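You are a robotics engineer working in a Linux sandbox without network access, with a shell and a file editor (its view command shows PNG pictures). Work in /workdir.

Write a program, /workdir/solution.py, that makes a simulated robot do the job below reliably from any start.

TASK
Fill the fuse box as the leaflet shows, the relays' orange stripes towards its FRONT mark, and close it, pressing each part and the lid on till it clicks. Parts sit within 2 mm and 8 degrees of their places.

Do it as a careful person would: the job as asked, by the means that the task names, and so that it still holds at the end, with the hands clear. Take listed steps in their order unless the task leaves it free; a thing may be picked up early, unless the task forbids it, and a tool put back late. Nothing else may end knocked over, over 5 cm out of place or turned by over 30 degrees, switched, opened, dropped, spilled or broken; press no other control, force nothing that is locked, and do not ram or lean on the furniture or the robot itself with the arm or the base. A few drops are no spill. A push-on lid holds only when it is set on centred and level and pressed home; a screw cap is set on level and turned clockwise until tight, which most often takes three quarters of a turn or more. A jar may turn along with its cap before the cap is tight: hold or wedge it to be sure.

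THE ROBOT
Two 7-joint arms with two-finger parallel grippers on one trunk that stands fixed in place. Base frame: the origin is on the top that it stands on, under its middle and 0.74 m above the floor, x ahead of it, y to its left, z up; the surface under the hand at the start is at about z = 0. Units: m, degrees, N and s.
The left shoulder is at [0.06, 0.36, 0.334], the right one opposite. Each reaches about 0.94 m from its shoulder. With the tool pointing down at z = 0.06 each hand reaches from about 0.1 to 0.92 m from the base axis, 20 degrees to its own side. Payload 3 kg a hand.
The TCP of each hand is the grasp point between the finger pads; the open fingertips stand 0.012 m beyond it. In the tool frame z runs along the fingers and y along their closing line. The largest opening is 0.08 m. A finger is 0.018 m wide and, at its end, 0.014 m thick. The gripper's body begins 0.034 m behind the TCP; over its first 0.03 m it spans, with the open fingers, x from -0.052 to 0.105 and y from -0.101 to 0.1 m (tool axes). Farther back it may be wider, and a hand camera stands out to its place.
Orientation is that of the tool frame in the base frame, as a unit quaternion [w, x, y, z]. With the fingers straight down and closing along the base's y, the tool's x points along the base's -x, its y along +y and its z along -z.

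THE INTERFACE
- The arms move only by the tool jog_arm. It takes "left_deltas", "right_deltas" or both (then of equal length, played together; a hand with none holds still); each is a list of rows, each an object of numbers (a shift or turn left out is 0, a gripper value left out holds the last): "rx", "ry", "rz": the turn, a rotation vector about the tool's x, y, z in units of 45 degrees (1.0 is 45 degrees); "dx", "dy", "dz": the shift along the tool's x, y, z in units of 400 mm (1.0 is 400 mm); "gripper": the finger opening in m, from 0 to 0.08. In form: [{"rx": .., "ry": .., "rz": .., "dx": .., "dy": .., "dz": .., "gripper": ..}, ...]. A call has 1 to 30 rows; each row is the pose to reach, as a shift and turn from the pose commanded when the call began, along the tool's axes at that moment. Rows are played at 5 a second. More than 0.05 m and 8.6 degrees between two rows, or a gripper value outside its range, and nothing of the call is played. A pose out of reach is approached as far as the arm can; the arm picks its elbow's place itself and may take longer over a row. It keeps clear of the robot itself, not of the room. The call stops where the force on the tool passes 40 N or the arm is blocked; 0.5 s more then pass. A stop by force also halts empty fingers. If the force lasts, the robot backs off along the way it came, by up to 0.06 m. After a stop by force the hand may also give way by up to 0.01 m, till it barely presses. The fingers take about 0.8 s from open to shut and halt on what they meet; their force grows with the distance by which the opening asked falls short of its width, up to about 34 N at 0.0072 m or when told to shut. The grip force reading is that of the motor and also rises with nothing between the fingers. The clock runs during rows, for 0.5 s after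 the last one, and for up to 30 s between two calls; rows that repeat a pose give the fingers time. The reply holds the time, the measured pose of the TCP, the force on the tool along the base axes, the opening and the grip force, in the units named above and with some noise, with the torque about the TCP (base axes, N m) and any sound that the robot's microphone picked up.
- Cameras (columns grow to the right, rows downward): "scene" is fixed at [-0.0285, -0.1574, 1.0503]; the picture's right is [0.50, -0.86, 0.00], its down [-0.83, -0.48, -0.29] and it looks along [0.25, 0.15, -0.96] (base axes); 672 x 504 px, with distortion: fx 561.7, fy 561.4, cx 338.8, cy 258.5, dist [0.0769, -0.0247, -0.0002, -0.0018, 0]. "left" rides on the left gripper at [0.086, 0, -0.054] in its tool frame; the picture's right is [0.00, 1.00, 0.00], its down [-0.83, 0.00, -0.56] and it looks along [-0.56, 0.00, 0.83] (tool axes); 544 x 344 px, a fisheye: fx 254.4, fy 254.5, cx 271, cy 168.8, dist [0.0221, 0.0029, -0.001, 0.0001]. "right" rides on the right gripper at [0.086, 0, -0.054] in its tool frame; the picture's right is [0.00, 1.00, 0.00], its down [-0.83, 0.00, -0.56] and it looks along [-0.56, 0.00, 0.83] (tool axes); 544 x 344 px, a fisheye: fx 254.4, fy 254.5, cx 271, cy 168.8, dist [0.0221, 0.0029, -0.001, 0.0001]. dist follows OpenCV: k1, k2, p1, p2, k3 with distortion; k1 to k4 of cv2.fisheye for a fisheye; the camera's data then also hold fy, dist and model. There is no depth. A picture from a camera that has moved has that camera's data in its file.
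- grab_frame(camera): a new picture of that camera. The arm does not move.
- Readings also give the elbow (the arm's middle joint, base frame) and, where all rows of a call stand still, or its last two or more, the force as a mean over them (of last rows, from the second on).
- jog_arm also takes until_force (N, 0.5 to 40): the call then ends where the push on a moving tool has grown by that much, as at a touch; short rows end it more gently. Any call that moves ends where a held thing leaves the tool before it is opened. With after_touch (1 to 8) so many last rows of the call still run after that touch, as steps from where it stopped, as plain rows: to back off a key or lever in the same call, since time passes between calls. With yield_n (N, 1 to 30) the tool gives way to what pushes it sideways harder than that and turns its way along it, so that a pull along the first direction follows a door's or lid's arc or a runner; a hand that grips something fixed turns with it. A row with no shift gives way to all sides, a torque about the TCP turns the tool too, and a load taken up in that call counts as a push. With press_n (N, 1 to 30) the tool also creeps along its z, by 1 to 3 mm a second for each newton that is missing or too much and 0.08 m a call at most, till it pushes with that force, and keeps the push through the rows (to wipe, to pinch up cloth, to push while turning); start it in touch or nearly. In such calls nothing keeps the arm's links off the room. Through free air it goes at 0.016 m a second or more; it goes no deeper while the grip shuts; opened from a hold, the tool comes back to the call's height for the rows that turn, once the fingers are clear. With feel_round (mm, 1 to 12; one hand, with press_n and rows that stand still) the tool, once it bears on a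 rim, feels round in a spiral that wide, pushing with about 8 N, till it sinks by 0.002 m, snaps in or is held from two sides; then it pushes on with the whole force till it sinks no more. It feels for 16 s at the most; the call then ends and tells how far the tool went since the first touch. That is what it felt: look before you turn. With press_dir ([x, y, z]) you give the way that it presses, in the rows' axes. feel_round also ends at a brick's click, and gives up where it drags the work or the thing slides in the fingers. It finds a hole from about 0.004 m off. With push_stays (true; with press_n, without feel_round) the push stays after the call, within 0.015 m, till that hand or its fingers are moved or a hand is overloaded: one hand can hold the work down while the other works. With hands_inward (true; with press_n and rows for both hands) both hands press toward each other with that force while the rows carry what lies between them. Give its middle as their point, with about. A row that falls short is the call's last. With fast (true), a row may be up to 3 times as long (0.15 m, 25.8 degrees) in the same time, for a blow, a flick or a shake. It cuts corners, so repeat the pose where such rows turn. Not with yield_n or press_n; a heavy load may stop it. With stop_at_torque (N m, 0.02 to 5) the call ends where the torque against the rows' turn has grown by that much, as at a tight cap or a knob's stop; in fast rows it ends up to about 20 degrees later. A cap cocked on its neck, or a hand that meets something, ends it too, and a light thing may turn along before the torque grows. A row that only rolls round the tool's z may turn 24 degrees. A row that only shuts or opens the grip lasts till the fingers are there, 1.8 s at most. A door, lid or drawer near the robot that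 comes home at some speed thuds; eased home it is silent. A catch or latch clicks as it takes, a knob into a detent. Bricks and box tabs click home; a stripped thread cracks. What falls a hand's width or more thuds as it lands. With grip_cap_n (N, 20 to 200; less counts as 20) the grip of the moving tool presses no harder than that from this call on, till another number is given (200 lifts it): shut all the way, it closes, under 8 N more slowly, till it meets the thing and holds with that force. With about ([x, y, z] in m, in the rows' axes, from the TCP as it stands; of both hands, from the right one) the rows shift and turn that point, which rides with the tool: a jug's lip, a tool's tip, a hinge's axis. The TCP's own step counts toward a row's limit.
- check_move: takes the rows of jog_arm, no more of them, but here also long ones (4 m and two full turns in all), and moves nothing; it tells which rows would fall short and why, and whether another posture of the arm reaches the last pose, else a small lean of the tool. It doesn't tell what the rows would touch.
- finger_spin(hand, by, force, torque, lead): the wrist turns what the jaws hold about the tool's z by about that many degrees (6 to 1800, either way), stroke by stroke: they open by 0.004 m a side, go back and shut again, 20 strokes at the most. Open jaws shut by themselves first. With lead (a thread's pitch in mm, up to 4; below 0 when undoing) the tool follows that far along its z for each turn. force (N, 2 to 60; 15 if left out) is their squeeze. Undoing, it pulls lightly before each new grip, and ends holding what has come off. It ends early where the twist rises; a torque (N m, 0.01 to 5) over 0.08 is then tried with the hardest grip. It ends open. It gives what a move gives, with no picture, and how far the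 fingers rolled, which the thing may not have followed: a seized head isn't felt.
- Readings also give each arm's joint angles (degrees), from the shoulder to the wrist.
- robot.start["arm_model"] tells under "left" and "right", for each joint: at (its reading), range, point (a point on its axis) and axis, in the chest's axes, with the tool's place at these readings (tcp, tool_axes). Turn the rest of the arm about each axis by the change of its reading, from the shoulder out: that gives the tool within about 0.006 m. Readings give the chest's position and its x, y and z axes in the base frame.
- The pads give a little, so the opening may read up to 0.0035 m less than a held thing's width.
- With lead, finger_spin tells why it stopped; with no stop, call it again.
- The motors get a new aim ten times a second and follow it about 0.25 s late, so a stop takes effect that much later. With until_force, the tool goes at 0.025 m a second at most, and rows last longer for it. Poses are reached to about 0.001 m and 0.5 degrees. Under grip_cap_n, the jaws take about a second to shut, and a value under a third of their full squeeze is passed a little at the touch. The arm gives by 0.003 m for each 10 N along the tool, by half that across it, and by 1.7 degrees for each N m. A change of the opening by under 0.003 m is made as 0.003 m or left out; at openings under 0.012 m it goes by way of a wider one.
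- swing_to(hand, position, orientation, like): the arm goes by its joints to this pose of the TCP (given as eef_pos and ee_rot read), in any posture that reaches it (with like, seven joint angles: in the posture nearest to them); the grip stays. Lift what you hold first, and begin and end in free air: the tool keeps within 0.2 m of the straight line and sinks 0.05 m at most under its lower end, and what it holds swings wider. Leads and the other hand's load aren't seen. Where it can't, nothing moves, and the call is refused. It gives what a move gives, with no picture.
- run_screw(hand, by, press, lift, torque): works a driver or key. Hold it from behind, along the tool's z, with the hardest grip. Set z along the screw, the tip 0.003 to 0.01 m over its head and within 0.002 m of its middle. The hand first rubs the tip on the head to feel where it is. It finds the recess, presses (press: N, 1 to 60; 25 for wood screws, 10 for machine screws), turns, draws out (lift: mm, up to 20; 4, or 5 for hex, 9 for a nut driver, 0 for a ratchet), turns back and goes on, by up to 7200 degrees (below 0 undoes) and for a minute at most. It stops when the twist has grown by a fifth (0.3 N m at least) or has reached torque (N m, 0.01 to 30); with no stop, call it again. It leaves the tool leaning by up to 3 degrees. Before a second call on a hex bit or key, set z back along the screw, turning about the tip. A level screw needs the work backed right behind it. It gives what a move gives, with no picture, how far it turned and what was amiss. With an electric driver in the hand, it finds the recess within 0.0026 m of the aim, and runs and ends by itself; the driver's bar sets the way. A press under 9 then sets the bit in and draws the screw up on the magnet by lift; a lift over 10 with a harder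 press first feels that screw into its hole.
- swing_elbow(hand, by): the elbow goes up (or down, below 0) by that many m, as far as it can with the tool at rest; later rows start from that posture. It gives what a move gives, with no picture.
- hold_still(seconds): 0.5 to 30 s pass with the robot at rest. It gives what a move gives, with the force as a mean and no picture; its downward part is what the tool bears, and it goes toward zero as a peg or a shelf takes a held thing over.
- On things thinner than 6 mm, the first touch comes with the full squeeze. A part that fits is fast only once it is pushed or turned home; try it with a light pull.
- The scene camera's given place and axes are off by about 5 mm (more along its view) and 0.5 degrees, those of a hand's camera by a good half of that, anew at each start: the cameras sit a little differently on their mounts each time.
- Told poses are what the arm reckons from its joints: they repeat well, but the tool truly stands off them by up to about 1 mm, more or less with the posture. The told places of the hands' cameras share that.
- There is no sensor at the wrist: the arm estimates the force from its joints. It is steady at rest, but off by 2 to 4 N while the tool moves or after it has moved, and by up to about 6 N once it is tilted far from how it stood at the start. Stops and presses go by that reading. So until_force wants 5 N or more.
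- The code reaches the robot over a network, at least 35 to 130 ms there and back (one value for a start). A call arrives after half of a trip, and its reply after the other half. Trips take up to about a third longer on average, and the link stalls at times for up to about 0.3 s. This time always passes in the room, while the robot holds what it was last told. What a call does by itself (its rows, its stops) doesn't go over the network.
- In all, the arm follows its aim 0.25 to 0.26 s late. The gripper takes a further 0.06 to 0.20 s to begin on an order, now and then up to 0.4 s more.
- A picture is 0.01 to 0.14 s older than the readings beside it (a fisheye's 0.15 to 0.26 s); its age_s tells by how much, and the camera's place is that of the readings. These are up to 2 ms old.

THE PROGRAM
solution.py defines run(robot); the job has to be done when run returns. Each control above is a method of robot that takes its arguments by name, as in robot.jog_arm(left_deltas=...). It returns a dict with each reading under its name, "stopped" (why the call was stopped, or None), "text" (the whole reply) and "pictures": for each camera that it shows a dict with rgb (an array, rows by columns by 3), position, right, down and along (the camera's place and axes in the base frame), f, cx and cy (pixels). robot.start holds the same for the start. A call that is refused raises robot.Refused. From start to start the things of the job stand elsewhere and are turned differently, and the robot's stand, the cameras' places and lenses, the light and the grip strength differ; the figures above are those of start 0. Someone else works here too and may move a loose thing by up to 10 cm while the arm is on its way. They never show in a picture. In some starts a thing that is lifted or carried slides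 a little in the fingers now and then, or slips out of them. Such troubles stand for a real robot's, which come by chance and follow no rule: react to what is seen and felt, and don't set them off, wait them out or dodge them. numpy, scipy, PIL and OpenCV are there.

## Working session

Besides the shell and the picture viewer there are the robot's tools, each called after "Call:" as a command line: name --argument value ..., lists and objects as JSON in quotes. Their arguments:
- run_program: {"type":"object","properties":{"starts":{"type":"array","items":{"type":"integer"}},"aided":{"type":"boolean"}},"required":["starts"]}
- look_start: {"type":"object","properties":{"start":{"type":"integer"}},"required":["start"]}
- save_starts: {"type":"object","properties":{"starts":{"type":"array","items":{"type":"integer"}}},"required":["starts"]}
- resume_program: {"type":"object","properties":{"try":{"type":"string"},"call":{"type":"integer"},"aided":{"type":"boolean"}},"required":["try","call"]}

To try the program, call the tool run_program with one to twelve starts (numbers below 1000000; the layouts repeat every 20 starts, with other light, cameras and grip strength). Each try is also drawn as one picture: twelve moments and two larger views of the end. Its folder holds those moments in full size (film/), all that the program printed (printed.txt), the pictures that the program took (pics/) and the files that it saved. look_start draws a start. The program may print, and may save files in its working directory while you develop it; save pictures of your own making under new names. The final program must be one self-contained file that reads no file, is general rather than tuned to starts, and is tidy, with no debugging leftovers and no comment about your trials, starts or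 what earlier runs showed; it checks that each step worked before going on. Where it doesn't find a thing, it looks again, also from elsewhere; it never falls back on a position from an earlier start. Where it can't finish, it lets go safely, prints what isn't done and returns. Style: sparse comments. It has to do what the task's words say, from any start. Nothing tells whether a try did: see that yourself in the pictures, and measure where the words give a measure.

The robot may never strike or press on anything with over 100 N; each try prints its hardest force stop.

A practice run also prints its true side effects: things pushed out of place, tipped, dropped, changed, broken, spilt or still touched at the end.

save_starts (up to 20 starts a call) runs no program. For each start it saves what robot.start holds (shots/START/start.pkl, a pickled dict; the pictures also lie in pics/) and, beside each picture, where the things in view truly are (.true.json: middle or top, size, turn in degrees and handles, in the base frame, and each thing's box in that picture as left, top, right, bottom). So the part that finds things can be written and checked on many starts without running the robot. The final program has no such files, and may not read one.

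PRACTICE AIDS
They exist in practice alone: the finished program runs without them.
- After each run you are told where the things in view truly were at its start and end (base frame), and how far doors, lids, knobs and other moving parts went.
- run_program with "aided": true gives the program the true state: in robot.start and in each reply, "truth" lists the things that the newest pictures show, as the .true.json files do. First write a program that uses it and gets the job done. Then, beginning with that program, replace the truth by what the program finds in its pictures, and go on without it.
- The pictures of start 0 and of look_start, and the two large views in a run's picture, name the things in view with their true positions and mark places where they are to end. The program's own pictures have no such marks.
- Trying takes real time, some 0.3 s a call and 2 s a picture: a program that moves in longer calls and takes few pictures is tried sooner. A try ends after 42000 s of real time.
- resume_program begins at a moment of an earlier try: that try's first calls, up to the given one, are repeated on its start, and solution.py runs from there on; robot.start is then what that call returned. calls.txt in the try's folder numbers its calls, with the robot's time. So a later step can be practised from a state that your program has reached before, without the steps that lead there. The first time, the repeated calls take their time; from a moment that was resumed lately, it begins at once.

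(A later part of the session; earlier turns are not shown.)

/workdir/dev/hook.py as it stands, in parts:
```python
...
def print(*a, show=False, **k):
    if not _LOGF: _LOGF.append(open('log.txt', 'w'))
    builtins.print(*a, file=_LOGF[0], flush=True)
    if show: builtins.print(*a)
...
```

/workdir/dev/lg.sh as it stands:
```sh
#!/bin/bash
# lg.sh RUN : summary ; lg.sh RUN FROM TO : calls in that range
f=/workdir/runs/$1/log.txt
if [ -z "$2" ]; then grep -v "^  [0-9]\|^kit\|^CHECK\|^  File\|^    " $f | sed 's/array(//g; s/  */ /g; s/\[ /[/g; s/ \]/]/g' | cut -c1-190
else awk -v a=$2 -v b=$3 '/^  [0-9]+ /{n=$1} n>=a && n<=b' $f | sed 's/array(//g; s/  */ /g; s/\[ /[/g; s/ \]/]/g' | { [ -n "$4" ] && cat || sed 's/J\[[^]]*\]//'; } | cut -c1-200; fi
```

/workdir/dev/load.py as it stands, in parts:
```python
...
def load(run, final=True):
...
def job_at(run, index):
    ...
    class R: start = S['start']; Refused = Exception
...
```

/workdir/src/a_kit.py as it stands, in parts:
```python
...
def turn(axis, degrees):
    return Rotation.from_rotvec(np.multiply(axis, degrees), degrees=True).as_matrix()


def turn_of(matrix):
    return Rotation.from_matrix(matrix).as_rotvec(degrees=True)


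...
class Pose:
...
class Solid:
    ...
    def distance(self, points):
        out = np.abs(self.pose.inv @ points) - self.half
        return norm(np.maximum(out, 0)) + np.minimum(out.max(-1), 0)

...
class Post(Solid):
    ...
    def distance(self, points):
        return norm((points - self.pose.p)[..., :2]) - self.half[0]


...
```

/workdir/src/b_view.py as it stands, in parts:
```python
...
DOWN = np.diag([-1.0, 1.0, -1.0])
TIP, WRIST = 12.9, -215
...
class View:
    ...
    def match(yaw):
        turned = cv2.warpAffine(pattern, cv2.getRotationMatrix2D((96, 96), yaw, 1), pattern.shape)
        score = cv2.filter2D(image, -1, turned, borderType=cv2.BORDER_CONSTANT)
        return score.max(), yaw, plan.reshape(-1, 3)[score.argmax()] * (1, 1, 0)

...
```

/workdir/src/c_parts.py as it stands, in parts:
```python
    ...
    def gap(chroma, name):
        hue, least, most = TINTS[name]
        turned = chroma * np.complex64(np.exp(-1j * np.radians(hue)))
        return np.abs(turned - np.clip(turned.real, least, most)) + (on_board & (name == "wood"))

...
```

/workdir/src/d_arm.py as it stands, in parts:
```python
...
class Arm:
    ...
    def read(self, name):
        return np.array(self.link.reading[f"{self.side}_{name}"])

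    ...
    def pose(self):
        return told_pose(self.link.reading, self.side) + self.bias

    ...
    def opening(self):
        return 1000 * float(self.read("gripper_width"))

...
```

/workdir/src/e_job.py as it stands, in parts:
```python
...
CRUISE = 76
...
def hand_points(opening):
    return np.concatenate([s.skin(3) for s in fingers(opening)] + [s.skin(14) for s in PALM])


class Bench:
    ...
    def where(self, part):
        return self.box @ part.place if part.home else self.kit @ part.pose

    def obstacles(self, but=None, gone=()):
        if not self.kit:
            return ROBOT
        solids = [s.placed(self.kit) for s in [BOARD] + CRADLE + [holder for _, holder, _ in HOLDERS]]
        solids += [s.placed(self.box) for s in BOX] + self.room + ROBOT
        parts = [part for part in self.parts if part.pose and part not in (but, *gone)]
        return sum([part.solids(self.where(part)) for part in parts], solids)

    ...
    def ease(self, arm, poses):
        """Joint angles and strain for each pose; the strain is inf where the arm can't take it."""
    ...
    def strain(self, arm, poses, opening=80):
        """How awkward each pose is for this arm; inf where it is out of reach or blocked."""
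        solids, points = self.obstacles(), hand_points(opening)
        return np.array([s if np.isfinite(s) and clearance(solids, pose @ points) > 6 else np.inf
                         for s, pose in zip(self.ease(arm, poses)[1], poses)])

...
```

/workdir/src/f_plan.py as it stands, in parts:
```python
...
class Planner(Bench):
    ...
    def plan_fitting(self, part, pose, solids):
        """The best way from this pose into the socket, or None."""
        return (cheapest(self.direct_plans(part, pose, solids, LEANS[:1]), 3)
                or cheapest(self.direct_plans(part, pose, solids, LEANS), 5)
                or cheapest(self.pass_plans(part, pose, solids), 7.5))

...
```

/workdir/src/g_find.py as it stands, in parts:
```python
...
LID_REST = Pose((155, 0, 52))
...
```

Call:
run_program --starts '[362,348,320]' --aided true

```text
start 362: the program ran to its end; ended at 2317 s after 1235 calls; force stops 4, the hardest at 51 N; side effects: none; picture: runs/031_start362/film.png
truly, at the start (base frame, m): black cube relay middle [0.247, 0.275, 0.031], turned -90.0 degrees; grey cube relay middle [0.317, 0.275, 0.031], turned -90.0 degrees; black cube relay middle [0.177, 0.275, 0.031], turned -90.0 degrees; blue micro relay middle [0.317, 0.208, 0.031], turned -90.0 degrees; white micro relay middle [0.177, 0.208, 0.031], turned -90.0 degrees; blue micro relay middle [0.247, 0.208, 0.031], turned -90.0 degrees; green cartridge fuse middle [0.382, -0.142, 0.023], turned -90.0 degrees; pink cartridge fuse middle [0.313, -0.109, 0.018], turned -3.0 degrees; yellow cartridge fuse middle [0.382, -0.188, 0.023], turned -90.0 degrees; blue cartridge fuse middle [0.332, -0.21, 0.023], turned -90.0 degrees; red cartridge fuse middle [0.332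, -0.165, 0.023], turned -90.0 degrees; red blade fuse middle [0.271, -0.132, 0.015], turned 136.0 degrees; blue blade fuse middle [0.177, -0.184, 0.023], turned -90.0 degrees; orange blade fuse middle [0.252, -0.22, 0.023], turned -90.0 degrees; yellow blade fuse middle [0.177, -0.112, 0.023], turned -90.0 degrees; red blade fuse middle [0.177, -0.22, 0.023], turned -90.0 degrees
truly, at the end (base frame, m): black cube relay middle [0.248, 0.126, 0.045], turned -90.0 degrees; grey cube relay middle [0.248, 0.082, 0.045], turned -90.0 degrees; green cartridge fuse middle [0.207, 0.126, 0.052], turned -90.0 degrees; pink cartridge fuse middle [0.207, 0.083, 0.052], turned -90.0 degrees; blue blade fuse middle [0.169, -0.055, 0.049], turned -90.0 degrees; orange blade fuse middle [0.169, 0.08, 0.049], turned -90.0 degrees; clear fuse box lid middle [0.48, -0.312, 0.02], turned 33.0 degrees; fuse box leaflet middle [0.547, 0.035, 0.133], turned -89.0 degrees; green work board middle [0.277, 0.04, 0.012], turned -90.0 degrees
SETBACK no free way for the right hand
SETBACK a part slipped out of the fingers
SETBACK no free way for the right hand
SETBACK no room for the right hand
SETBACK no room for the left hand
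SETBACK no room for the right hand
SETBACK no room for the left hand
SETBACK no room for the right hand
SETBACK a part slipped out of the fingers
SETBACK no way to take the black lid
SETBACK no free way for the left hand
SETBACK no room for the left hand
SETBACK no room for the left hand
Stopped: the black lid could not be fitted (no room for the left hand). Not fitted: black lid
real 3410 cpu 227 views 167

start 348: the program ran to its end; ended at 2528 s after 1421 calls; force stops 2, the hardest at 40 N; side effects: none; picture: runs/031_start348/film.png
truly, at the start (base frame, m): black cube relay middle [0.297, 0.225, 0.031], turned -90.0 degrees; grey cube relay middle [0.367, 0.225, 0.031], turned -90.0 degrees; black cube relay middle [0.227, 0.225, 0.031], turned -90.0 degrees; blue micro relay middle [0.367, 0.158, 0.031], turned -90.0 degrees; white micro relay middle [0.227, 0.158, 0.031], turned -90.0 degrees; blue micro relay middle [0.297, 0.158, 0.031], turned -90.0 degrees; green cartridge fuse middle [0.432, -0.192, 0.023], turned -90.0 degrees; pink cartridge fuse middle [0.382, -0.17, 0.023], turned -90.0 degrees; yellow cartridge fuse middle [0.432, -0.238, 0.023], turned -90.0 degrees; blue cartridge fuse middle [0.382, -0.26, 0.023], turned -90.0 degrees; red cartridge fuse middle [0.382, -0.215, 0.023], turned -90.0 degrees; red blade fuse middle [0.302, -0.198, 0.023], turned -90.0 degrees; blue blade fuse middle [0.239, -0.253, 0.015], turned -8.0 degrees; orange blade fuse middle [0.302, -0.27, 0.023], turned -90.0 degrees; yellow blade fuse middle [0.227, -0.162, 0.023], turned -90.0 degrees; red blade fuse middle [0.227, -0.27, 0.023], turned -90.0 degrees
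truly, at the end (base frame, m): black cube relay middle [0.296, 0.077, 0.045], turned -89.0 degrees; grey cube relay middle [0.296, 0.033, 0.045], turned -90.0 degrees; black cube relay middle [0.296, -0.011, 0.045], turned -90.0 degrees; blue micro relay middle [0.296, -0.103, 0.045], turned -90.0 degrees; white micro relay middle [0.296, -0.075, 0.045], turned -90.0 degrees; blue micro relay middle [0.296, -0.047, 0.045], turned -90.0 degrees; green cartridge fuse middle [0.255, 0.078, 0.052], turned -90.0 degrees; pink cartridge fuse middle [0.255, 0.035, 0.052], turned -90.0 degrees; yellow cartridge fuse middle [0.255, -0.009, 0.052], turned -91.0 degrees; blue cartridge fuse middle [0.255, -0.052, 0.052], turned -90.0 degrees; red cartridge fuse middle [0.255, -0.095, 0.052], turned -90.0 degrees; red blade fuse middle [0.217, 0.086, 0.049], turned -90.0 degrees; blue blade fuse middle [0.217, -0.103, 0.049], turned -90.0 degrees; orange blade fuse middle [0.217, 0.032, 0.049], turned -90.0 degrees; yellow blade fuse middle [0.217, 0.005, 0.049], turned -90.0 degrees; red blade fuse middle [0.217, -0.022, 0.049], turned -90.0 degrees
SETBACK no room for the right hand
SETBACK no room for the right hand
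SETBACK the blue blade fuse is not where it was seen
SETBACK no room for the left hand
SETBACK no room for the left hand
SETBACK the fingers met something beside the blue blade fuse
SETBACK no room for the left hand
SETBACK the fingers met something beside the blue blade fuse
SETBACK the fingers met something beside the blue blade fuse
SETBACK no room for the left hand
SETBACK no room for the right hand
SETBACK no room for the left hand
SETBACK no room for the right hand
SETBACK no room for the left hand
SETBACK no room for the right hand
SETBACK no room for the left hand
SETBACK no room for the right hand
SETBACK no room for the left hand
SETBACK no room for the right hand
Stopped: the black lid could not be fitted (no room for the right hand). Not fitted: black lid
real 3489 cpu 190 views 202

start 320: the program ran to its end; ended at 2063 s after 1218 calls; force stops 4, the hardest at 62 N; side effects: none; picture: runs/031_start320/film.png
truly, at the start (base frame, m): black cube relay middle [0.297, 0.225, 0.031], turned -90.0 degrees; grey cube relay middle [0.367, 0.225, 0.031], turned -90.0 degrees; black cube relay middle [0.227, 0.225, 0.031], turned -90.0 degrees; blue micro relay middle [0.367, 0.158, 0.031], turned -90.0 degrees; white micro relay middle [0.227, 0.158, 0.031], turned -90.0 degrees; blue micro relay middle [0.297, 0.158, 0.031], turned -90.0 degrees; green cartridge fuse middle [0.414, -0.212, 0.018], turned -162.0 degrees; pink cartridge fuse middle [0.382, -0.17, 0.023], turned -90.0 degrees; yellow cartridge fuse middle [0.432, -0.238, 0.023], turned -90.0 degrees; blue cartridge fuse middle [0.382, -0.26, 0.023], turned -90.0 degrees; red cartridge fuse middle [0.396, -0.234, 0.018], turned -63.0 degrees; red blade fuse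 middle [0.302, -0.198, 0.023], turned -90.0 degrees; blue blade fuse middle [0.227, -0.234, 0.023], turned -90.0 degrees; orange blade fuse middle [0.302, -0.27, 0.023], turned -90.0 degrees; yellow blade fuse middle [0.227, -0.162, 0.023], turned -90.0 degrees; red blade fuse middle [0.227, -0.27, 0.023], turned -90.0 degrees
truly, at the end (base frame, m): black cube relay middle [0.298, -0.012, 0.045], turned -90.0 degrees; grey cube relay middle [0.298, 0.032, 0.045], turned -90.0 degrees; black cube relay middle [0.298, 0.076, 0.045], turned -90.0 degrees; blue micro relay middle [0.298, -0.104, 0.045], turned -90.0 degrees; white micro relay middle [0.298, -0.076, 0.045], turned -89.0 degrees; blue micro relay middle [0.298, -0.048, 0.045], turned -90.0 degrees; green cartridge fuse middle [0.257, 0.077, 0.052], turned 91.0 degrees; pink cartridge fuse middle [0.257, 0.034, 0.052], turned -90.0 degrees; yellow cartridge fuse middle [0.257, -0.01, 0.052], turned -89.0 degrees; blue cartridge fuse middle [0.257, -0.053, 0.052], turned -89.0 degrees; red cartridge fuse middle [0.257, -0.096, 0.052], turned 91.0 degrees; red blade fuse middle [0.219, 0.085, 0.049], turned -90.0 degrees; blue blade fuse middle [0.219, 0.058, 0.049], turned -90.0 degrees; orange blade fuse middle [0.219, 0.031, 0.049], turned -90.0 degrees; yellow blade fuse middle [0.219, 0.004, 0.049], turned -90.0 degrees; red blade fuse middle [0.219, -0.023, 0.049], turned -90.0 degrees
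SETBACK no room for the right hand
SETBACK no room for the left hand
SETBACK no room for the right hand
SETBACK no room for the left hand
SETBACK no room for the right hand
SETBACK no room for the left hand
SETBACK no room for the right hand
SETBACK no room for the left hand
SETBACK no room for the right hand
SETBACK no room for the left hand
Stopped: the black lid could not be fitted (no room for the left hand). Not fitted: black lid
real 3313 cpu 206 views 162
```

```bash
cd /workdir && python dev/brief.py 031_start362 031_start348 031_start320 | cut -c1-170
```

```text
031_start362 find[3736] ( ([ 107.29, -159.73, 18. ]), ([-0.05, -1. , 0. ]), ([ 0., -0., -1.] find[2650] ( ([ 72.2 , -178.87, 14.5 ]), ([ 0.69, -0.73, -0. ]), ([0.73, 0.69
112 220s red blade drag left 0.0 q0.88 q0.81 
143 307s black cube fit right 0.9 
   !148 no free way for the right hand q0.65 
172 385s black cube fit right 1.4 q0.69 L24 s-1.3 o7.2 p3.6 f3.5 t-0.1* e-0.1 HOME 
200 428s grey cube fit right 0.9 q0.45 L25 s0.4 o7.5 p3.8 f3.8 t-0.3* e-0.3 HOME 
226 471s black cube aside right 2.2 q0.45 
244 533s black cube fit right 0.9 q0.49 L28 s3.7 o9.6 p3.7 f4.0 t-0.3* e-0.3 HOME 
270 576s blue micro fit right 0.9 q0.79 L27 s-0.7 o10.0 p4.2 f4.0 t0.1* e0.1 HOME 
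296 617s white micro fit right 0.9 q0.71 L24 s-0.3 o10.5 o7.3 p3.6 f3.7 t-0.3* e-0.3 HOME 
323 662s blue micro fit right 1.0 q0.81 L19 s-0.8 o7.5 p4.0 f3.7 t-0.3* e-0.3 HOME 
347 701s green cartr fit right 1.0 q0.41 L18 s-1.0 o6.4 p3.7 f3.5 t-0.9* e-0.9 HOME 
373 741s pink cartr pass left 2.1 q0.89 q0.47 RG-1.0 q0.85 
   !418 a part slipped out of the fingers q-0.93 find[2416] ( ([167.77, 122.51, 18. ]), ([-0.99, -0.16, 0. ]), ([ 0., 0., -1.])) 
437 864s pink cartr aside right 4.3 q0.94 
455 920s pink cartr pass left 2.0 q0.85 q0.47 RG-0.0 q0.70 L23 s0.1 o7.1 p4.2 f4.1 t-0.1* e-0.1 HOME 
515 1030s yello cartr fit right 1.1 q0.51 L22 s-0.9 o5.7 p-0.3* f-0.1 t-0.3* e-0.3 HOME 
540 1069s blue cartr fit left 1.0 q0.45 L21 s-0.7 o5.9 p-0.2* f-0.3 t-0.5* e-0.5 HOME 
571 1121s red cartr fit left 1.0 q0.50 L18 s1.1 o7.4 p0.6* f0.0 t-0.2* e-0.2 HOME 
597 1161s red blade fit left 2.6 q0.50 L24 s3.5 o6.1 p5.7 f5.0 t-0.1* e-0.1 HOME 
625 1210s blue blade fit right 2.5 
   !630 no free way for the right hand q0.79 
655 1265s blue blade fit right 2.1 q0.65 L24 s-0.4 o6.3 p3.9 f4.0 t-0.2* e-0.2 HOME 
687 1321s orang blade fit right 3.2 q0.73 L21 s3.8 o5.1 p2.7 f4.1 t0.1* e0.1 HOME 
721 1384s yello blade fit left 1.4 q0.66 L22 s1.2 o6.1 p2.5 f2.6 t1.9 t-0.5* e-0.5 HOME 
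753 1440s red blade aside left 6.0 q0.75 
771 1483s red blade pass left 3.7 q0.78 q0.23 RG-0.4 q0.56 L14 s0.5 o6.6 p6.2 f5.5 t1.9 t1.8 t-0.1* e-0.1 HOME 
831 1596s green blade fit left 1.0 q0.45 L20 s0.3 o5.9 p2.7 f2.2 t-0.2* e-0.2 HOME 
863 1652s brown blade fit left 1.0 q0.36 L16 s0.2 o6.5 p3.8 f3.7 t2.0 t1.9* t-0.1* e-0.1 HOME 
893 1698s blue blade fit left 1.0 q0.69 L14 s-0.1 o6.3 p2.4 f1.8 t-0.3* e-0.3 HOME 
924 1752s black lid fit right 0.8 q0.86 
   !941 no room for the right hand q0.81 
970 1832s black lid fit left 1.0 q0.88 
   !981 no room for the left hand q0.81 
1016 1907s black lid fit right 1.3 q0.89 
   !1031 no room for the right hand q0.80 
1059 1982s black lid fit left 1.5 q0.88 
   !1070 no room for the left hand q0.81 
1104 2057s black lid fit right 1.7 q0.76 
   !1120 no room for the right hand 
   !1128 a part slipped out of the fingers q0.35 find[4355, 4386, 4635] ( ([ 341.68, -253.1 , 71.37]), ([ 0.07, -0. , -1. ]), ([ 
   !1149 no way to take the black lid find[] None  find[4002] ( ([ 274.8 , -350.73, 23.71]), ([-0. , -0.02, -1. ]), ([-0.54, 0.84, 
1216 2282s black lid pass left 1.6 q0.95 
   !1228 no free way for the left hand 
   !1229 no room for the left hand 
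   !1231 no room for the left hand 
Stopped: the black lid could not be fitted (no room for the left hand). Not fitted: black lid 
real 3410 cpu 227 views 167
031_start348 find[2315, 648] ( ([ -24.5 , -241.07, 14.5 ]), ([-0.99, 0.16, -0. ]), ([0.16, 0 
90 153s black cube fit right 0.9 q0.73 L22 s0.3 o6.6 p3.7 f3.7 t0.0* e0.0 HOME 
117 208s grey cube fit right 0.9 q0.46 L26 s-0.2 o9.9 p4.2 f3.9 t-0.1* e-0.1 HOME 
141 245s black cube fit right 0.9 
   !141 no room for the right hand q0.84 
179 318s black cube fit right 1.4 
   !179 no room for the right hand q0.74 
217 395s black cube fit right 1.7 q0.70 L27 s0.4 o7.9 p4.6 f4.4 t0.2* e0.2 HOME 
253 472s blue micro fit right 0.9 q0.74 L26 s-1.4 o11.1 o7.8 p4.3 f4.1 t-0.1* e-0.1 HOME 
281 521s white micro fit right 1.0 q0.61 L24 s0.3 o8.6 p4.4 f4.4 t0.1* e0.1 HOME 
305 557s blue micro fit left 1.0 q0.67 L20 s-0.9 o7.2 p4.4 f4.1 t0.0* e0.0 HOME 
336 606s green cartr fit right 1.0 q0.41 L17 s-0.3 o5.6 p-0.2* f-0.2 t-0.4* e-0.4 HOME 
367 654s pink cartr fit left 1.0 q0.43 L17 s-0.2 o6.0 p-0.0* f0.1 t-0.2* e-0.2 HOME 
399 704s yello cartr fit left 1.0 q0.40 L21 s-1.1 o6.4 p1.9 f2.0 t-0.8* e-0.8 HOME 
425 743s blue cartr fit left 1.0 q0.62 L21 s-0.5 o7.1 p4.1 f4.1 t-0.2* e-0.2 HOME 
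450 780s red cartr fit left 1.0 q0.39 L19 s-0.2 o6.7 p0.6* f0.6 t-0.3* e-0.3 HOME 
475 816s red blade fit left 1.6 q0.63 L23 s-0.4 o6.1 p3.7 f3.9 t3.4 t2.3 t0.1* e0.1 HOME 
504 862s blue blade fit left 1.3 q-0.30 
   !511 the blue blade fuse is not where it was seen q-0.20 find[1053] ( ([ 58.99, -227.75, 34.16]), ([-0.02, 0.04, 1. ]), ([-0.72, 0.7 , - 
529 903s blue blade fit left 1.2 q0.67 tw2.7 tw2.7 tw2.4 tw2.3 tw28.4 RG-3.4 q0.47 L17 s0.8 o6.3 p3.8 f3.8 t0.1* e0.1 HOME 
583 1012s orang blade fit left 1.1 q0.70 L25 s0.1 o6.4 p3.7 f3.4 t0.2* e0.2 HOME 
610 1055s yello blade fit left 1.0 q0.66 L23 s0.5 o6.6 p4.2 f4.1 t0.0* e0.0 HOME 
637 1093s red blade fit left 1.0 q0.53 L21 s-0.0 o6.2 p5.8 f5.6 t2.1 t0.1* e0.1 HOME 
667 1142s green blade fit left 1.0 q0.51 L21 s0.8 o5.6 p3.4 f3.6 t0.1* e0.1 HOME 
693 1183s brown blade fit left 1.0 q0.56 L20 s2.5 o4.2 p2.1 f4.1 t1.9 t2.4 t0.4* e0.4 HOME 
723 1227s blue blade aside left 6.0 
   !723 no room for the left hand q0.83 
749 1285s blue blade aside left 6.1 
   !749 no room for the left hand q0.83 
775 1350s blue blade aside left 6.4 q0.81 
   !786 the fingers met something beside the blue blade fuse q0.83 
819 1442s blue blade aside left 6.6 
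   !819 no room for the left hand q0.82 
846 1507s blue blade aside left 6.9 q0.81 
   !858 the fingers met something beside the blue blade fuse q0.83 
894 1604s blue blade aside left 7.0 q0.85 
   !905 the fingers met something beside the blue blade fuse q0.83 
932 1687s blue blade aside left 7.0 q0.71 
950 1728s blue blade pass right 3.6 q0.84 q0.59 RG-0.1 q0.55 L19 s0.1 o6.6 p4.0 f3.9 t2.3 t2.0 t0.3* e0.3 HOME 
1012 1834s black lid fit left 0.8 q0.96 
   !1023 no room for the left hand q0.97 
1050 1900s black lid fit right 0.8 q0.92 
   !1061 no room for the right hand q0.96 
1095 1975s black lid fit left 1.3 q0.93 
   !1110 no room for the left hand q0.96 
1138 2049s black lid fit right 1.3 q0.95 
   !1149 no room for the right hand q0.95 
1182 2123s black lid fit left 1.8 q0.95 
   !1197 no room for the left hand q0.96 
1225 2198s black lid fit right 1.8 q0.93 
   !1236 no room for the right hand q0.95 
1269 2272s black lid fit left 2.3 q0.93 
   !1284 no room for the left hand q0.96 
1311 2346s black lid fit right 2.3 q0.93 
   !1322 no room for the right hand q0.96 
1354 2419s black lid fit left 2.8 q0.94 
   !1369 no room for the left hand q0.96 
1396 2492s black lid fit right 2.8 q0.93 
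   !1407 no room for the right hand 
Stopped: the black lid could not be fitted (no room for the right hand). Not fitted: black lid 
real 3489 cpu 190 views 202
031_start320 find[3623] ( ([ 154.56, -191.18, 18. ]), ([-0.31, 0.95, -0. ]), ([-0., -0., -1. find[3536] ( ([ 130.41, -229.2 , 18. ]), ([-0.89, -0.45, 0. ]), ([-0., 0., -1
90 153s blue blade drag left 0.0 q0.83 q0.84 
121 238s black cube fit right 0.9 q0.64 L18 s0.3 o6.1 p3.9 f3.9 t0.1* e0.1 HOME 
157 307s grey cube fit right 0.9 q0.45 L25 s-0.5 o6.3 p4.0 f3.9 t0.0* e0.0 HOME 
182 345s black cube fit right 0.9 q0.68 L28 s0.0 o9.8 p4.2 f4.3 t0.0* e0.0 HOME 
206 382s blue micro fit right 0.9 q0.82 L26 s-1.1 o6.7 p3.4 f4.0 t-0.1* e-0.1 HOME 
230 418s white micro fit right 1.0 q0.62 L25 s0.5 o9.8 p3.5 f3.9 t0.1* e0.1 HOME 
255 455s blue micro fit left 1.0 q0.78 L18 s-0.5 o6.0 p3.5 f3.8 t0.0* e0.0 HOME 
285 503s green cartr aside left 3.1 q0.90 
302 560s green cartr pass left 1.9 q0.92 q0.63 RG0.4 q0.76 L18 s0.0 o6.3 p3.4 f3.4 t-0.2* e-0.2 HOME 
356 655s pink cartr fit left 1.0 q0.57 L17 s-0.3 o6.1 p0.4* f0.4 t0.2* e0.2 HOME 
388 705s yello cartr fit left 1.0 q0.56 L20 s-0.5 o6.3 p4.0 f3.9 t0.1* e0.1 HOME 
414 744s blue cartr fit left 1.0 q0.54 L22 s-0.0 o5.5 p0.0* f0.1 t-0.7* e-0.7 HOME 
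441 782s red cartr pass right 2.2 q0.88 q0.37 RG-1.6 q0.72 L19 s0.0 o5.3 p-0.3* f0.1 t-0.7* e-0.7 HOME 
499 885s red blade fit left 1.6 q0.61 L22 s0.5 o6.0 p5.9 f5.9 t2.4 t2.1 t2.1 e0.3 HOME 
532 944s blue blade fit left 1.2 q0.68 L22 s0.3 o6.7 p6.4 f6.2 t5.7 t2.5 t0.7* e0.7 HOME 
568 1006s orang blade fit left 1.1 q0.67 L25 s-0.0 o6.6 p6.5 f2.8 t2.3 t2.3 t0.4* e0.4 HOME 
599 1058s yello blade fit left 1.0 q0.69 L23 s0.2 o6.5 p6.3 f6.1 t2.4 t2.2 t0.1* e0.1 HOME 
630 1107s red blade fit left 1.0 q0.54 L21 s0.4 o6.5 p3.8 f3.7 t0.2* e0.2 HOME 
657 1149s green blade fit left 1.0 q0.50 L20 s0.8 o6.0 p1.5* f1.6 t0.2* e0.2 HOME 
684 1191s brown blade fit left 1.0 q0.54 L18 s-0.1 o6.3 p0.8* f0.7 t0.4* e0.4 HOME 
711 1229s blue blade aside left 5.3 q0.84 
729 1264s blue blade pass right 3.6 q0.76 q0.49 RG0.6 q0.57 L18 s0.7 o6.4 p6.2 f6.2 t3.1 t3.0 t0.3* e0.3 HOME 
792 1377s black lid fit right 0.8 q0.83 
   !811 no room for the right hand q0.78 
839 1453s black lid fit left 0.8 q0.88 
   !850 no room for the left hand q0.80 
884 1524s black lid fit right 1.3 q0.85 
   !899 no room for the right hand q0.80 
928 1597s black lid fit left 1.3 q0.85 
   !939 no room for the left hand q0.79 
971 1667s black lid fit right 1.8 q0.86 
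   !986 no room for the right hand q0.78 
1014 1738s black lid fit left 1.8 q0.87 
   !1025 no room for the left hand q0.79 
1059 1810s black lid fit right 2.3 q0.87 
   !1074 no room for the right hand q0.79 
1102 1881s black lid fit left 2.3 q0.86 
   !1113 no room for the left hand q0.78 
1149 1954s black lid fit right 2.8 q0.85 
   !1164 no room for the right hand q0.79 
1193 2027s black lid fit left 2.8 q0.84 
   !1204 no room for the left hand 
Stopped: the black lid could not be fitted (no room for the left hand). Not fitted: black lid 
real 3313 cpu 206 views 162
```

```bash
cd /workdir && dev/lg.sh 031_start362 140 152 J | cut -c1-170; echo; dev/lg.sh 031_start362 622 634 J | cut -c1-170; echo;  dev/lg.sh 031_start362 1112 1130 | cut -c1-170; grep -n "CHECK.*call \(141\|723\|775\)$" runs/031_start348/log.txt; dev/lg.sh 031_start348 775 788 | cut -c1-170
```

```text
 140 view 25
 141 303s l swi0 p[288.6 -134.6 119.2] r[0.1 -0.1 89.6] F[-1 2 0] w79.9 J[34 22 30 128 -20 34 -192] 
 143 307s l jog17 p[288.6 -134.7 119.] r[0.2 0.2 179.7] F[0 1 -2] w79.9 J[50 20 15 128 -9 33 -109] 
 144 view 26
measure red blade fuse q0.81 rough [-1.7 0.2 0.3] [-1. -0.2 -1.3] fine [-1.7 0.5 -0.2] [-0.6 -0.1 -0.5]
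CHECK 3 advance black cube relay call 144
PLAN black cube relay fit right 0.9
 146 323s l jog14 p[363.7 41.8 230.] r[3.8 1.2 -115.9] F[1 -1 1] w79.9 J[42 -10 6 146 -4 44 -66] 
 147 326s l jog14 p[438.6 218.6 340.8] r[3. 0.6 -51.1] F[-1 0 2] w79.9 J[22 -25 -1 143 -4 63 -28] 
 148 329s l jog12 p[498.5 360.4 429.3] r[-0.1 -0.1 -0.1] F[0 0 -1] w79.9 J[9 -22 -8 127 -3 75 2] 
SETBACK no free way for the right hand
 150 334s r jog21 p[224.7 39.8 180.1] r[0.1 -0.2 0.1] F[2 0 1] w79.5 J[42 -5 26 150 4 35 65] 
 151 view 27
box 19 [-0.17 0.27 -0.21] [-0.17 0.27 -0.21]
CHECK 4 search black cube relay call 151

 622 1206s l jog12 p[167.1 135.3 78.3] r[0. 29.7 -0.3] F[-3 0 8] w0.0 J[34 -2 22 168 42 40 17] 
 623 1208s l jog6 p[167.3 135.6 73.2] r[-0.2 29.7 -0.5] F[-6 1 22] w0.0 J[34 -1 22 168 42 38 16] ['heard: snap']
RESULT red blade fuse left f5.0 t-0.1* e-0.1 HOME
 624 1209s l jog2 p[166.7 135.6 90.7] r[0. 29.5 -0.2] F[-1 0 -2] w0.0 J[34 -6 22 169 41 42 18] 
 625 1210s l jog2 p[167.1 135.1 86.9] r[0. 29.5 -0.3] F[-1 1 1] w0.0 J[34 -5 22 169 41 42 18] 
CHECK 38 advance blue blade fuse call 625
PLAN blue blade fuse fit right 2.5
 626 1212s l jog2 p[167.1 135.1 91.8] r[0. 29.7 -0.2] F[-1 2 0] w0.0 J[34 -6 22 169 40 43 18] 
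 628 1214s l jog10 p[285.8 215. 211.8] r[-8.1 20.9 -4.6] F[-1 -1 -1] w0.0 J[18 -30 7 166 20 63 6] 
 629 1217s l jog10 p[403.7 295.6 333.2] r[-6.8 8.7 -4.9] F[-3 0 -1] w0.0 J[8 -30 -1 147 7 72 -1] 
 630 1219s l jog9 p[498.7 360. 429.9] r[-0.1 0.2 -0.1] F[-2 2 -3] w0.0 J[3 -22 -3 127 -1 75 1] 
 check right hand would fall short: row 14 (row 14: joint 4 at its end (1 is at the shoulder); short by 0.062 m and 6.0 degrees; another 
 check right hand would fall short: row 14 (row 14: joint 4 at its end (1 is at the shoulder); short by 0.062 m and 6.0 degrees; another 
SETBACK no free way for the right hand
 634 1225s r jog21 p[226.7 41.5 181.1] r[0.1 0. -0.2] F[1 0 1] w79.5 J[34 -5 34 149 5 35 64] 

 1112 2077s r jog13 p[359.8 -14.8 98.6] r[-0. -0.3 -90.2] F[0 0 1] w21.8  
 1113 view 144
 1114 2079s r jog6 p[360.3 40.1 98.8] r[-0. -0.3 -90.3] F[0 -1 0] w21.8  
 1115 2080s r jog2 p[360.4 40. 86.1] r[0.1 -0.3 -90.2] F[-1 0 0] w21.8  
 1116 view 145
measure black lid flat q0.76 rough [0.9 1.3 0.] [-0. -0. 1.2] fine [0.1 1.2 -0.] [0. 0. -0.]
 1117 2083s r jog2 p[360.2 41. 69.6] r[0.1 -0.3 -90.3] F[-1 1 1] w21.8  
 1118 2086s r jog11 p[360.4 41.9 54.2] r[0.1 -0.3 -90.3] F[0 0 1] w21.8  
 1119 2087s r jog2 p[360.4 41.9 54.3] r[0.1 -0.3 -90.3] F[0 0 1] w13.7  
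held [-0.3 0. 2.51] [-0.06 0.06 -90.]
 1120 2090s r jog9 p[360.4 41.5 65.9] r[0.1 -0.3 -90.3] F[-1 0 -2] w13.7  
CHECK 70 insert call 1120
SETBACK no room for the right hand
 1121 2091s r jog5 p[360.1 41. 96.] r[0.1 -0.3 -90.3] F[-1 1 -2] w13.7  
 1122 2092s r jog2 p[360.5 41. 118.9] r[0.1 -0.3 -90.3] F[-1 0 -2] w13.7  
 1124 2097s r jog18 p[411.3 -102.2 229.7] r[-4.3 10.9 172.3] F[0 1 -2] w13.3  
 1125 2101s r jog18 p[461.3 -244.6 340.1] r[-5.6 4.2 75.5] F[-1 2 -1] w13.3  
 1126 2102s r jog2 p[458.6 -245.6 340.8] r[-6.2 3.8 74.7] F[-2 1 0] w13.3  
 1127 2103s r swi0 p[458.6 -245.6 340.7] r[-6.2 3.8 74.7] F[-1 1 0] w13.3  
 1128 2107s r jog15 p[496.5 -360.5 430.4] r[-0.2 -0.1 -0.2] F[0 1 -1] w13.3  
 REFUSED a part slipped out of the fingers
SETBACK a part slipped out of the fingers
138:CHECK 5 advance black cube relay call 141
857:CHECK 44 advance blue blade fuse call 723
 775 1350s l jog17 p[233.3 -250.5 119.2] r[0.4 -0.2 179.7] F[1 2 0] w80.1  
 776 view 102
measure blue blade fuse q0.83 rough [-0.2 -0.2 0.2] [-0.1 0.7 0.9] fine [-0.2 0.1 -0.6] [0. -0.2 0.1]
CHECK 48 advance blue blade fuse call 776
PLAN blue blade fuse aside left 6.4
 778 1364s l jog19 p[243.9 -200.1 88.6] r[0.1 0. 81.2] F[1 3 1] w27.5  
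 779 1365s l jog2 p[244. -200.4 84.6] r[0.1 0. 81.2] F[0 4 2] w27.5  
 780 view 103
 781 1367s l jog6 p[235.3 -254.2 84.6] r[0.2 -0.1 81.2] F[0 3 0] w27.5  
 782 1368s l jog2 p[235.5 -254.4 57.] r[0.1 0. 81.2] F[1 2 0] w27.5  
 783 view 104
measure blue blade fuse flat q0.81 rough [0.4 1.2 0.] [-0. 0. -2.9] fine [0.1 -0.6 0.] [-0. 0. 1.3]
 784 1370s l jog2 p[235.8 -254.6 41.1] r[0.1 0. 82.3] F[1 3 1] w27.5  
 785 1372s l jog11 p[236.3 -255. 32.3] r[0.3 0. 82.3] F[1 3 2] w27.5  stopped in row 10 (left hand): the force on the tool changed by as much as was asked; the commanded 
 786 1373s l jog2 p[235.9 -254.7 55.] r[0.1 0. 82.8] F[1 3 1] w27.5  
SETBACK the fingers met something beside the blue blade fuse
 787 1375s l jog5 p[236.3 -254.9 85.] r[0.1 0. 82.8] F[1 2 0] w27.5  
 788 1376s l jog2 p[236.6 -254.9 88.8] r[0.1 0. 82.8] F[1 2 0] w27.5  
```

```bash
cd /workdir && cat > dev/x.py <<'E'
exec(open('/workdir/dev/load.py').read())
for run,i,name in (('031_start348',5,2),('031_start348',44,18),('031_start362',3,0),('031_start362',38,12)):
    j=job_at(run,i); part=j.parts[name]; solids=j.obstacles(but=part)
    plan=j.plan_fitting(part,part.pose,solids) or j.plan(part,solids,solids)
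    arm=plan.arm; tool=j.where(part)@plan.grasp.tool; opening=plan.grasp.opening(plan.gap)
    back = max(45, CRUISE - 4 + TIP - tool.p[2])
    looks = [tool @ Pose((shift, 0, -back)) for shift in (-55, -35, 25, 0)]
    print(part.name, plan.action, arm.side, tool.p, turn_of(tool.R@DOWN), j.strain(arm,looks,opening), j.ease(arm,looks)[1])
    for op in (opening,80):
        pts=looks[0]@hand_points(op)
        d=[(round(s.distance(pts).min(),1), s.pose.p.round(), s.colour) for s in j.obstacles()]
        print('  ',op, sorted(d,key=lambda x:x[0])[:2])
E
python dev/x.py; dev/lg.sh 031_start362 941 950 J| cut -c1-170; python -c "
exec(open('/workdir/dev/load.py').read())
j=job_at('031_start362',3)
for a in j.arms: print(np.degrees(a.chain.limits))"
```

```text
black cube relay fit right [228.35 225.77  52.9 ] [ 0.    0.   89.75] [inf inf inf inf] [0. 0. 0. 0.]
   36 [(np.float64(-19.2), array([ 60., 360., 210.]), None), (np.float64(-7.6), array([ 55., 360., 320.]), None)]
   80 [(np.float64(-19.2), array([ 60., 360., 210.]), None), (np.float64(-7.6), array([ 55., 360., 320.]), None)]
blue blade fuse aside left [ 238.78 -254.26   25.7 ] [  0.   -0.  -99.6] [inf inf inf inf] [0. 0. 0. 0.]
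   27 [(np.float64(-27.2), array([  60., -360.,  210.]), None), (np.float64(-4.9), array([  55., -360.,  320.]), None)]
   80 [(np.float64(-27.2), array([  60., -360.,  210.]), None), (np.float64(-4.9), array([  55., -360.,  320.]), None)]
black cube relay fit right [248.01 274.51  52.9 ] [  0.     0.   179.83] [inf  0.  0.  0.] [0. 0. 0. 0.]
   36 [(np.float64(-4.8), array([ 60., 360., 210.]), None), (np.float64(4.9), array([ 55., 360., 320.]), None)]
   80 [(np.float64(-4.8), array([ 60., 360., 210.]), None), (np.float64(4.9), array([ 55., 360., 320.]), None)]
blue blade fuse fit right [ 251.69 -184.51   39.4 ] [ -0.    -0.   -90.17] [inf inf inf inf] [inf inf inf inf]
   27 [(np.float64(15.4), array([  55., -360.,  320.]), None), (np.float64(25.0), array([  60., -360.,  210.]), None)]
   80 [(np.float64(15.4), array([  55., -360.,  320.]), None), (np.float64(25.0), array([  60., -360.,  210.]), None)]
 941 1784s r jog9 p[361. 39.6 66.4] r[0. -0.1 90.] F[0 0 -2] w13.7 J[41 22 11 136 -10 22 -29] 
CHECK 58 insert call 941
SETBACK no room for the right hand
 942 1785s r jog5 p[360.6 39.8 96.7] r[0. -0.1 90.] F[-1 1 -1] w13.7 J[39 17 13 137 -8 26 -31] 
 943 1786s r jog2 p[360.9 39.2 120.] r[0. -0.4 89.9] F[-1 1 -2] w13.7 J[38 14 14 138 -7 29 -32] 
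 945 1788s r jog2 p[360.3 40.2 119.2] r[0. -0.4 89.9] F[1 1 0] w13.7 J[39 14 14 138 -7 29 -32] 
 946 1790s r jog7 p[360.3 40. 67.4] r[0.1 -0.3 89.9] F[0 -1 0] w13.7 J[40 22 11 137 -11 22 -29] 
 947 1793s r jog15 p[360.3 40.3 54.8] r[0. -0.1 89.9] F[0 0 4] w13.7 J[41 24 11 136 -12 21 -28] stopped in row 12 (right hand): the force on the tool changed by as much a
 948 1795s r jog7 p[360.2 40.1 73.1] r[0.1 -0.3 90.] F[0 0 0] w20.7 J[40 21 12 137 -11 23 -29] 
 949 1796s r jog2 p[360.4 39.8 88.7] r[0.1 -0.3 89.9] F[-1 1 0] w20.7 J[39 18 13 137 -10 25 -30] 
[[-164.  -99. -164.    6. -164.  -33. -209.]
 [ 164.   99.  164.  174.  164.  179.  119.]]
[[-164.  -99. -164.    6. -164.  -33. -209.]
 [ 164.   99.  164.  174.  164.  179.  119.]]
```

```bash
cd /workdir && dev/lg.sh 031_start362 1119 1125 J| cut -c1-170; cat > dev/x.py <<'E'
exec(open('/workdir/dev/load.py').read())
j=job_at('031_start362',70); arm,part,held=j.load
print(arm.aim.p, turn_of(arm.aim.R@DOWN))
for yaw in (0,180):
    t=j.kit@LID_REST@Pose(R=turn(Z,yaw))@held.inv
    q,s=j.ease(arm,[t,t+65*Z]); print(t.p,t.gap(arm.aim),np.degrees(q),s)
E
python dev/x.py; grep -n -A3 "^  1122 " runs/031_start362/log.txt | cut -c1-200
```

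```text
 1119 2087s r jog2 p[360.4 41.9 54.3] r[0.1 -0.3 -90.3] F[0 0 1] w13.7 J[25 26 25 135 -28 24 -196] 
held [-0.3 0. 2.51] [-0.06 0.06 -90.]
 1120 2090s r jog9 p[360.4 41.5 65.9] r[0.1 -0.3 -90.3] F[-1 0 -2] w13.7 J[24 24 26 135 -27 25 -197] 
CHECK 70 insert call 1120
SETBACK no room for the right hand
 1121 2091s r jog5 p[360.1 41. 96.] r[0.1 -0.3 -90.3] F[-1 1 -2] w13.7 J[20 20 30 136 -22 28 -201] 
 1122 2092s r jog2 p[360.5 41. 118.9] r[0.1 -0.3 -90.3] F[-1 0 -2] w13.7 J[18 17 33 137 -18 30 -203] 
 1124 2097s r jog18 p[411.3 -102.2 229.7] r[-4.3 10.9 172.3] F[0 1 -2] w13.3 J[12 -10 26 145 -4 47 -132] 
 1125 2101s r jog18 p[461.3 -244.6 340.1] r[-5.6 4.2 75.5] F[-1 2 -1] w13.3 J[-5 -24 22 140 3 64 -62] 
[360.58  41.59  66.39] [ -0.    -0.   -90.11]
[360.34  39.49  54.51] (np.float64(12.07589254044853), np.float64(0.09772029280757948)) [[  28.06   25.34   21.7   135.36  -24.15   22.77 -199.53]
 [  34.66   14.13   17.49  137.41   -8.59   29.43 -210.7 ]] [0.58  inf]
[360.33  38.87  54.51] (np.float64(12.197751873860897), np.float64(179.94504895023803)) [[ 53.01  23.02   0.   136.6    0.01  20.31 -36.85]
 [ 53.01  13.26   0.   137.84   0.01  28.83 -36.85]] [0. 0.]
1267:  1122 2092s r jog2 p[360.5  41.  118.9] r[  0.1  -0.3 -90.3] F[-1  0 -2] w13.7 J[  18   17   33  137  -18   30 -203]  
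1268-  1124 2097s r jog18 p[ 411.3 -102.2  229.7] r[ -4.3  10.9 172.3] F[ 0  1 -2] w13.3 J[  12  -10   26  145   -4   47 -132]  
1269-  1125 2101s r jog18 p[ 461.3 -244.6  340.1] r[-5.6  4.2 75.5] F[-1  2 -1] w13.3 J[ -5 -24  22 140   3  64 -62]  
1270-  1126 2102s r jog2 p[ 458.6 -245.6  340.8] r[-6.2  3.8 74.7] F[-2  1  0] w13.3 J[ -5 -25  22 141   3  63 -61]  
```

```bash
cd /workdir && dev/lg.sh 031_start320 515 532 | cut -c1-150; dev/lg.sh 031_start320 555 568 | cut -c1-150; dev/lg.sh 031_start320 588 599 | cut -c1-150
```

```text
 515 view 70
insert red blade fuse left labels 22 [0.9 0.55 0.08] [1.53 0.43 0.08] [-0.01 -0.02 0.45]
slide 0.5
 516 910s l jog2 p[220.9 84.6 79.9] r[0.2 0.1 0.3] F[0 -1 0] w3.9  
 517 913s l jog10 p[220.8 84.4 70.6] r[0.1 -0.1 0.2] F[0 0 4] w3.9  
 518 914s l jog6 p[220.9 84.3 70.6] r[0.3 0. 0.3] F[-2 2 9] w3.9  
offer (0, 0) 6.0
 519 916s l jog6 p[220.7 84.4 70.5] r[0. -0.3 0.3] F[-1 1 20] w3.9  
pressed 5.9 False
 520 920s l jog15 p[220.6 84.5 70.3] r[0. -0.2 0.6] F[-3 1 15] w3.9  
 521 921s l jog4 p[220.6 84.5 70.3] r[-0.2 -0.3 0.6] F[-2 1 20] w3.9  
 522 923s l jog7 p[221.4 83.9 88.4] r[0.1 0. 0.6] F[0 -2 0] w12.9  
 523 924s l jog2 p[221.4 83.9 88.3] r[0.1 0. 0.6] F[-1 -2 0] w0.0  
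 524 925s l jog2 p[219.9 84.3 88.4] r[0.1 0. 0.6] F[0 0 -1] w0.0  
 525 928s l jog11 p[219.3 83.9 75.7] r[-0.1 0. 0.5] F[-4 0 10] w0.0  
 526 930s l jog6 p[218.9 84.7 72.2] r[-0.3 -0.3 0.5] F[-5 1 28] w0.0  
 527 932s l jog5 p[218.7 84.9 71.9] r[-0.3 -0.6 0.5] F[-6 1 33] w0.0  
 528 935s l jog15 p[218.8 84.8 72.] r[-0.1 -0.3 0.5] F[-5 1 19] w0.0  
 529 937s l jog8 p[218.7 84.9 71.9] r[-0.3 -0.5 0.5] F[-6 3 34] w0.0  
 530 941s l jog15 p[219.1 84.4 70.5] r[-0.2 -0.3 0.5] F[-3 1 20] w0.0  ['heard: snap']
 531 943s l jog8 p[218.9 84.8 70.1] r[-0.3 -0.6 0.5] F[-6 2 35] w0.0  
RESULT red blade fuse left f5.9 t2.4 t2.1 t2.1 e0.3 HOME
 532 944s l jog2 p[219.8 84.7 84.2] r[0.1 0. 0.6] F[-1 -1 -1] w0.0  
CHECK 32 advance blue blade fuse call 532
PLAN blue blade fuse fit left 1.2
 555 980s l jog2 p[221.3 57.5 77.8] r[0.1 0.2 0.3] F[-1 0 0] w3.9  
 556 982s l jog9 p[220.9 57.5 70.3] r[0.1 0.2 0.2] F[-2 1 10] w3.9  
offer (0, 0) 6.7
 557 984s l jog6 p[220.6 57.6 70.] r[-0.1 0.1 0.2] F[-3 2 21] w3.9  
pressed 6.4 False
 558 988s l jog15 p[220.4 57.4 70.] r[0. 0.2 0.5] F[-4 -1 15] w3.9  
 559 989s l jog4 p[220.4 57.4 69.9] r[0. 0.2 0.5] F[-5 1 21] w3.9  
 560 991s l jog7 p[221.4 56.9 87.6] r[0.2 0.5 0.6] F[-1 0 0] w12.9  
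 561 993s l jog2 p[221.4 56.9 87.6] r[0.2 0.5 0.5] F[-1 0 0] w0.0  
 562 994s l jog2 p[220.1 57. 87.5] r[0.2 0.5 0.5] F[-1 0 0] w0.0  
 563 997s l jog11 p[219.8 57.1 76.] r[0.2 0.5 0.6] F[-3 0 7] w0.0  
 564 998s l jog6 p[219.4 56.7 75.5] r[-0.2 0.1 0.5] F[-4 -1 26] w0.0  
 565 1000s l jog5 p[219.3 57.9 72.3] r[-0.1 0.2 0.5] F[-4 1 24] w0.0  
 566 1004s l jog15 p[219.2 57.8 72.2] r[0. 0.2 0.3] F[-5 2 21] w0.0  
 567 1005s l jog8 p[218.7 57.7 70.5] r[0. 0.1 0.3] F[-4 0 9] w0.0  stopped in row 6 (left hand): the force on the tool passed its limit at 62 N (the r
RESULT blue blade fuse left f6.2 t5.7 t2.5 t0.7* e0.7 HOME
 568 1006s l jog2 p[219.9 57.5 84.1] r[-0.1 0.1 0.5] F[0 -1 -1] w0.0  
CHECK 34 advance orange blade fuse call 568
PLAN orange blade fuse fit left 1.1
 588 1036s l jog6 p[220.8 30.7 70.4] r[-0.5 -0.7 0.8] F[-1 2 22] w3.9  
pressed 6.5 False
 589 1039s l jog15 p[220.6 30.4 69.3] r[-0.2 -0.2 0.6] F[0 1 12] w3.9  
 590 1040s l jog4 p[220.4 30.7 66.7] r[-0.2 -0.5 0.6] F[-1 1 19] w3.9  
 591 1043s l jog7 p[220.1 30.7 84.8] r[-0.1 -0.3 0.6] F[0 -1 0] w12.9  
 592 1044s l jog2 p[220.1 30.7 84.8] r[-0.1 -0.3 0.6] F[0 -1 0] w0.0  
 593 1045s l jog2 p[220.1 30.7 84.8] r[-0.1 -0.3 0.6] F[0 -1 0] w0.0  
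 594 1048s l jog10 p[219.8 30.8 72.6] r[-0.1 -0.3 0.6] F[0 1 6] w0.0  
 595 1049s l jog6 p[219.4 30.5 72.1] r[-0.6 -0.9 0.5] F[-3 0 30] w0.0  
 596 1051s l jog5 p[219.4 30.6 72.1] r[-0.6 -0.9 0.5] F[-4 1 32] w0.0  
 597 1054s l jog15 p[219.7 30.5 70.5] r[-0.3 -0.6 0.5] F[-1 3 21] w0.0  ['heard: snap']
 598 1056s l jog8 p[219.5 31. 70.2] r[-0.6 -0.8 0.5] F[0 4 31] w0.0  
RESULT orange blade fuse left f2.8 t2.3 t2.3 t0.4* e0.4 HOME
 599 1058s l jog2 p[219.2 31.3 83.4] r[-0.1 -0.5 0.6] F[-1 -1 0] w0.0  
CHECK 36 advance yellow blade fuse call 599
PLAN yellow blade fuse fit left 1.0
```

```bash
cd /workdir && cat > dev/x.py <<'E'
import re,glob
for f in sorted(glob.glob('/workdir/runs/02[5-9]*/log.txt')+glob.glob('/workdir/runs/03*/log.txt')):
    L=open(f).read().split('\n'); out=[]
    for i,l in enumerate(L):
        if l.startswith('RESULT') and l.count(' t')>1:
            seq=[]
            for x in L[i-1::-1]:
                m=re.match(r'  \d+ \d+s . jog(\d+) p\[\s*(\S+)\s+(\S+)\s+(\S+?)\s*\].*F\[\s*(\S+)\s+(\S+)\s+(\S+?)\] w(\S+)',x)
                if not m: continue
                if m[1]=='2': break
                seq.append(('W' if m[1]=='15' else '')+'%s@%s'%(m[4],m[7])+'*'*('snap' in x)+('!' if 'stopped' in x else ''))
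            out.append(l.split()[2][:5]+' '+' '.join(seq[::-1][1:]))
    print(f.split('/')[-2], ' | '.join(out))
E
python dev/x.py
```

```text
025_start302 
025_start315 
025_start317 blade 72.1@29 70.8@2*! | blade 72.4@27 72.3@32 W72.3@19 70.3@28*
026_start302 
027_start308 
027_start322 
027_start335 blade 76.3@8 74.3@2! 73.2@8 W72.8@19 72.7@32 W72.5@19 70.5@30* | blade 76.3@6 72.8@21 72.5@26 W72.4@21 70.8@4*! | blade 72.1@8! 72.4@7* W70.6@20 70.4@33 | blade 72.7@29 72.6@31 W71.8@16* 70.7@24
028_start308 
029_start308 
030_start303 blade 74.6@6 72.5@2*! 72.1@8 W70.9@20 70.5@34 | blade 76.6@7 72.9@25 72.7@29 W71.9@19* 70.7@28 | blade 76.8@7 72.6@28 70.5@27*
030_start328 
030_start342 
031_start320 blade 72.2@28 71.9@33 W72.@19 71.9@34 W70.5@20* 70.1@35 | blade 75.5@26 72.3@24 W72.2@21 70.5@9*! | blade 72.1@30 72.1@32 W70.5@21* 70.2@31 | blade 72.2@27 72.@32 W72.@20 69.9@5*! | blade 72.9@5! 72.8@4 W70.3@19* 70.1@32
031_start348 blade 73.8@1! 72.7@6 W70.8@20* 70.5@36 | blade 76.@8 72.5@27 70.5@27* | blade 72.3@0! 72.8@6 W72.3@21 70.8@28* | blade 72.7@28 72.4@32 W72.2@20 70.7@27*
031_start362 blade 73.1@8 72.4@31 70.@0*! | blade 72.6@30 72.5@32 W72.5@20 70.6@26* | blade 72.5@0! 72.4@5* W70.6@20 70.4@34
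```

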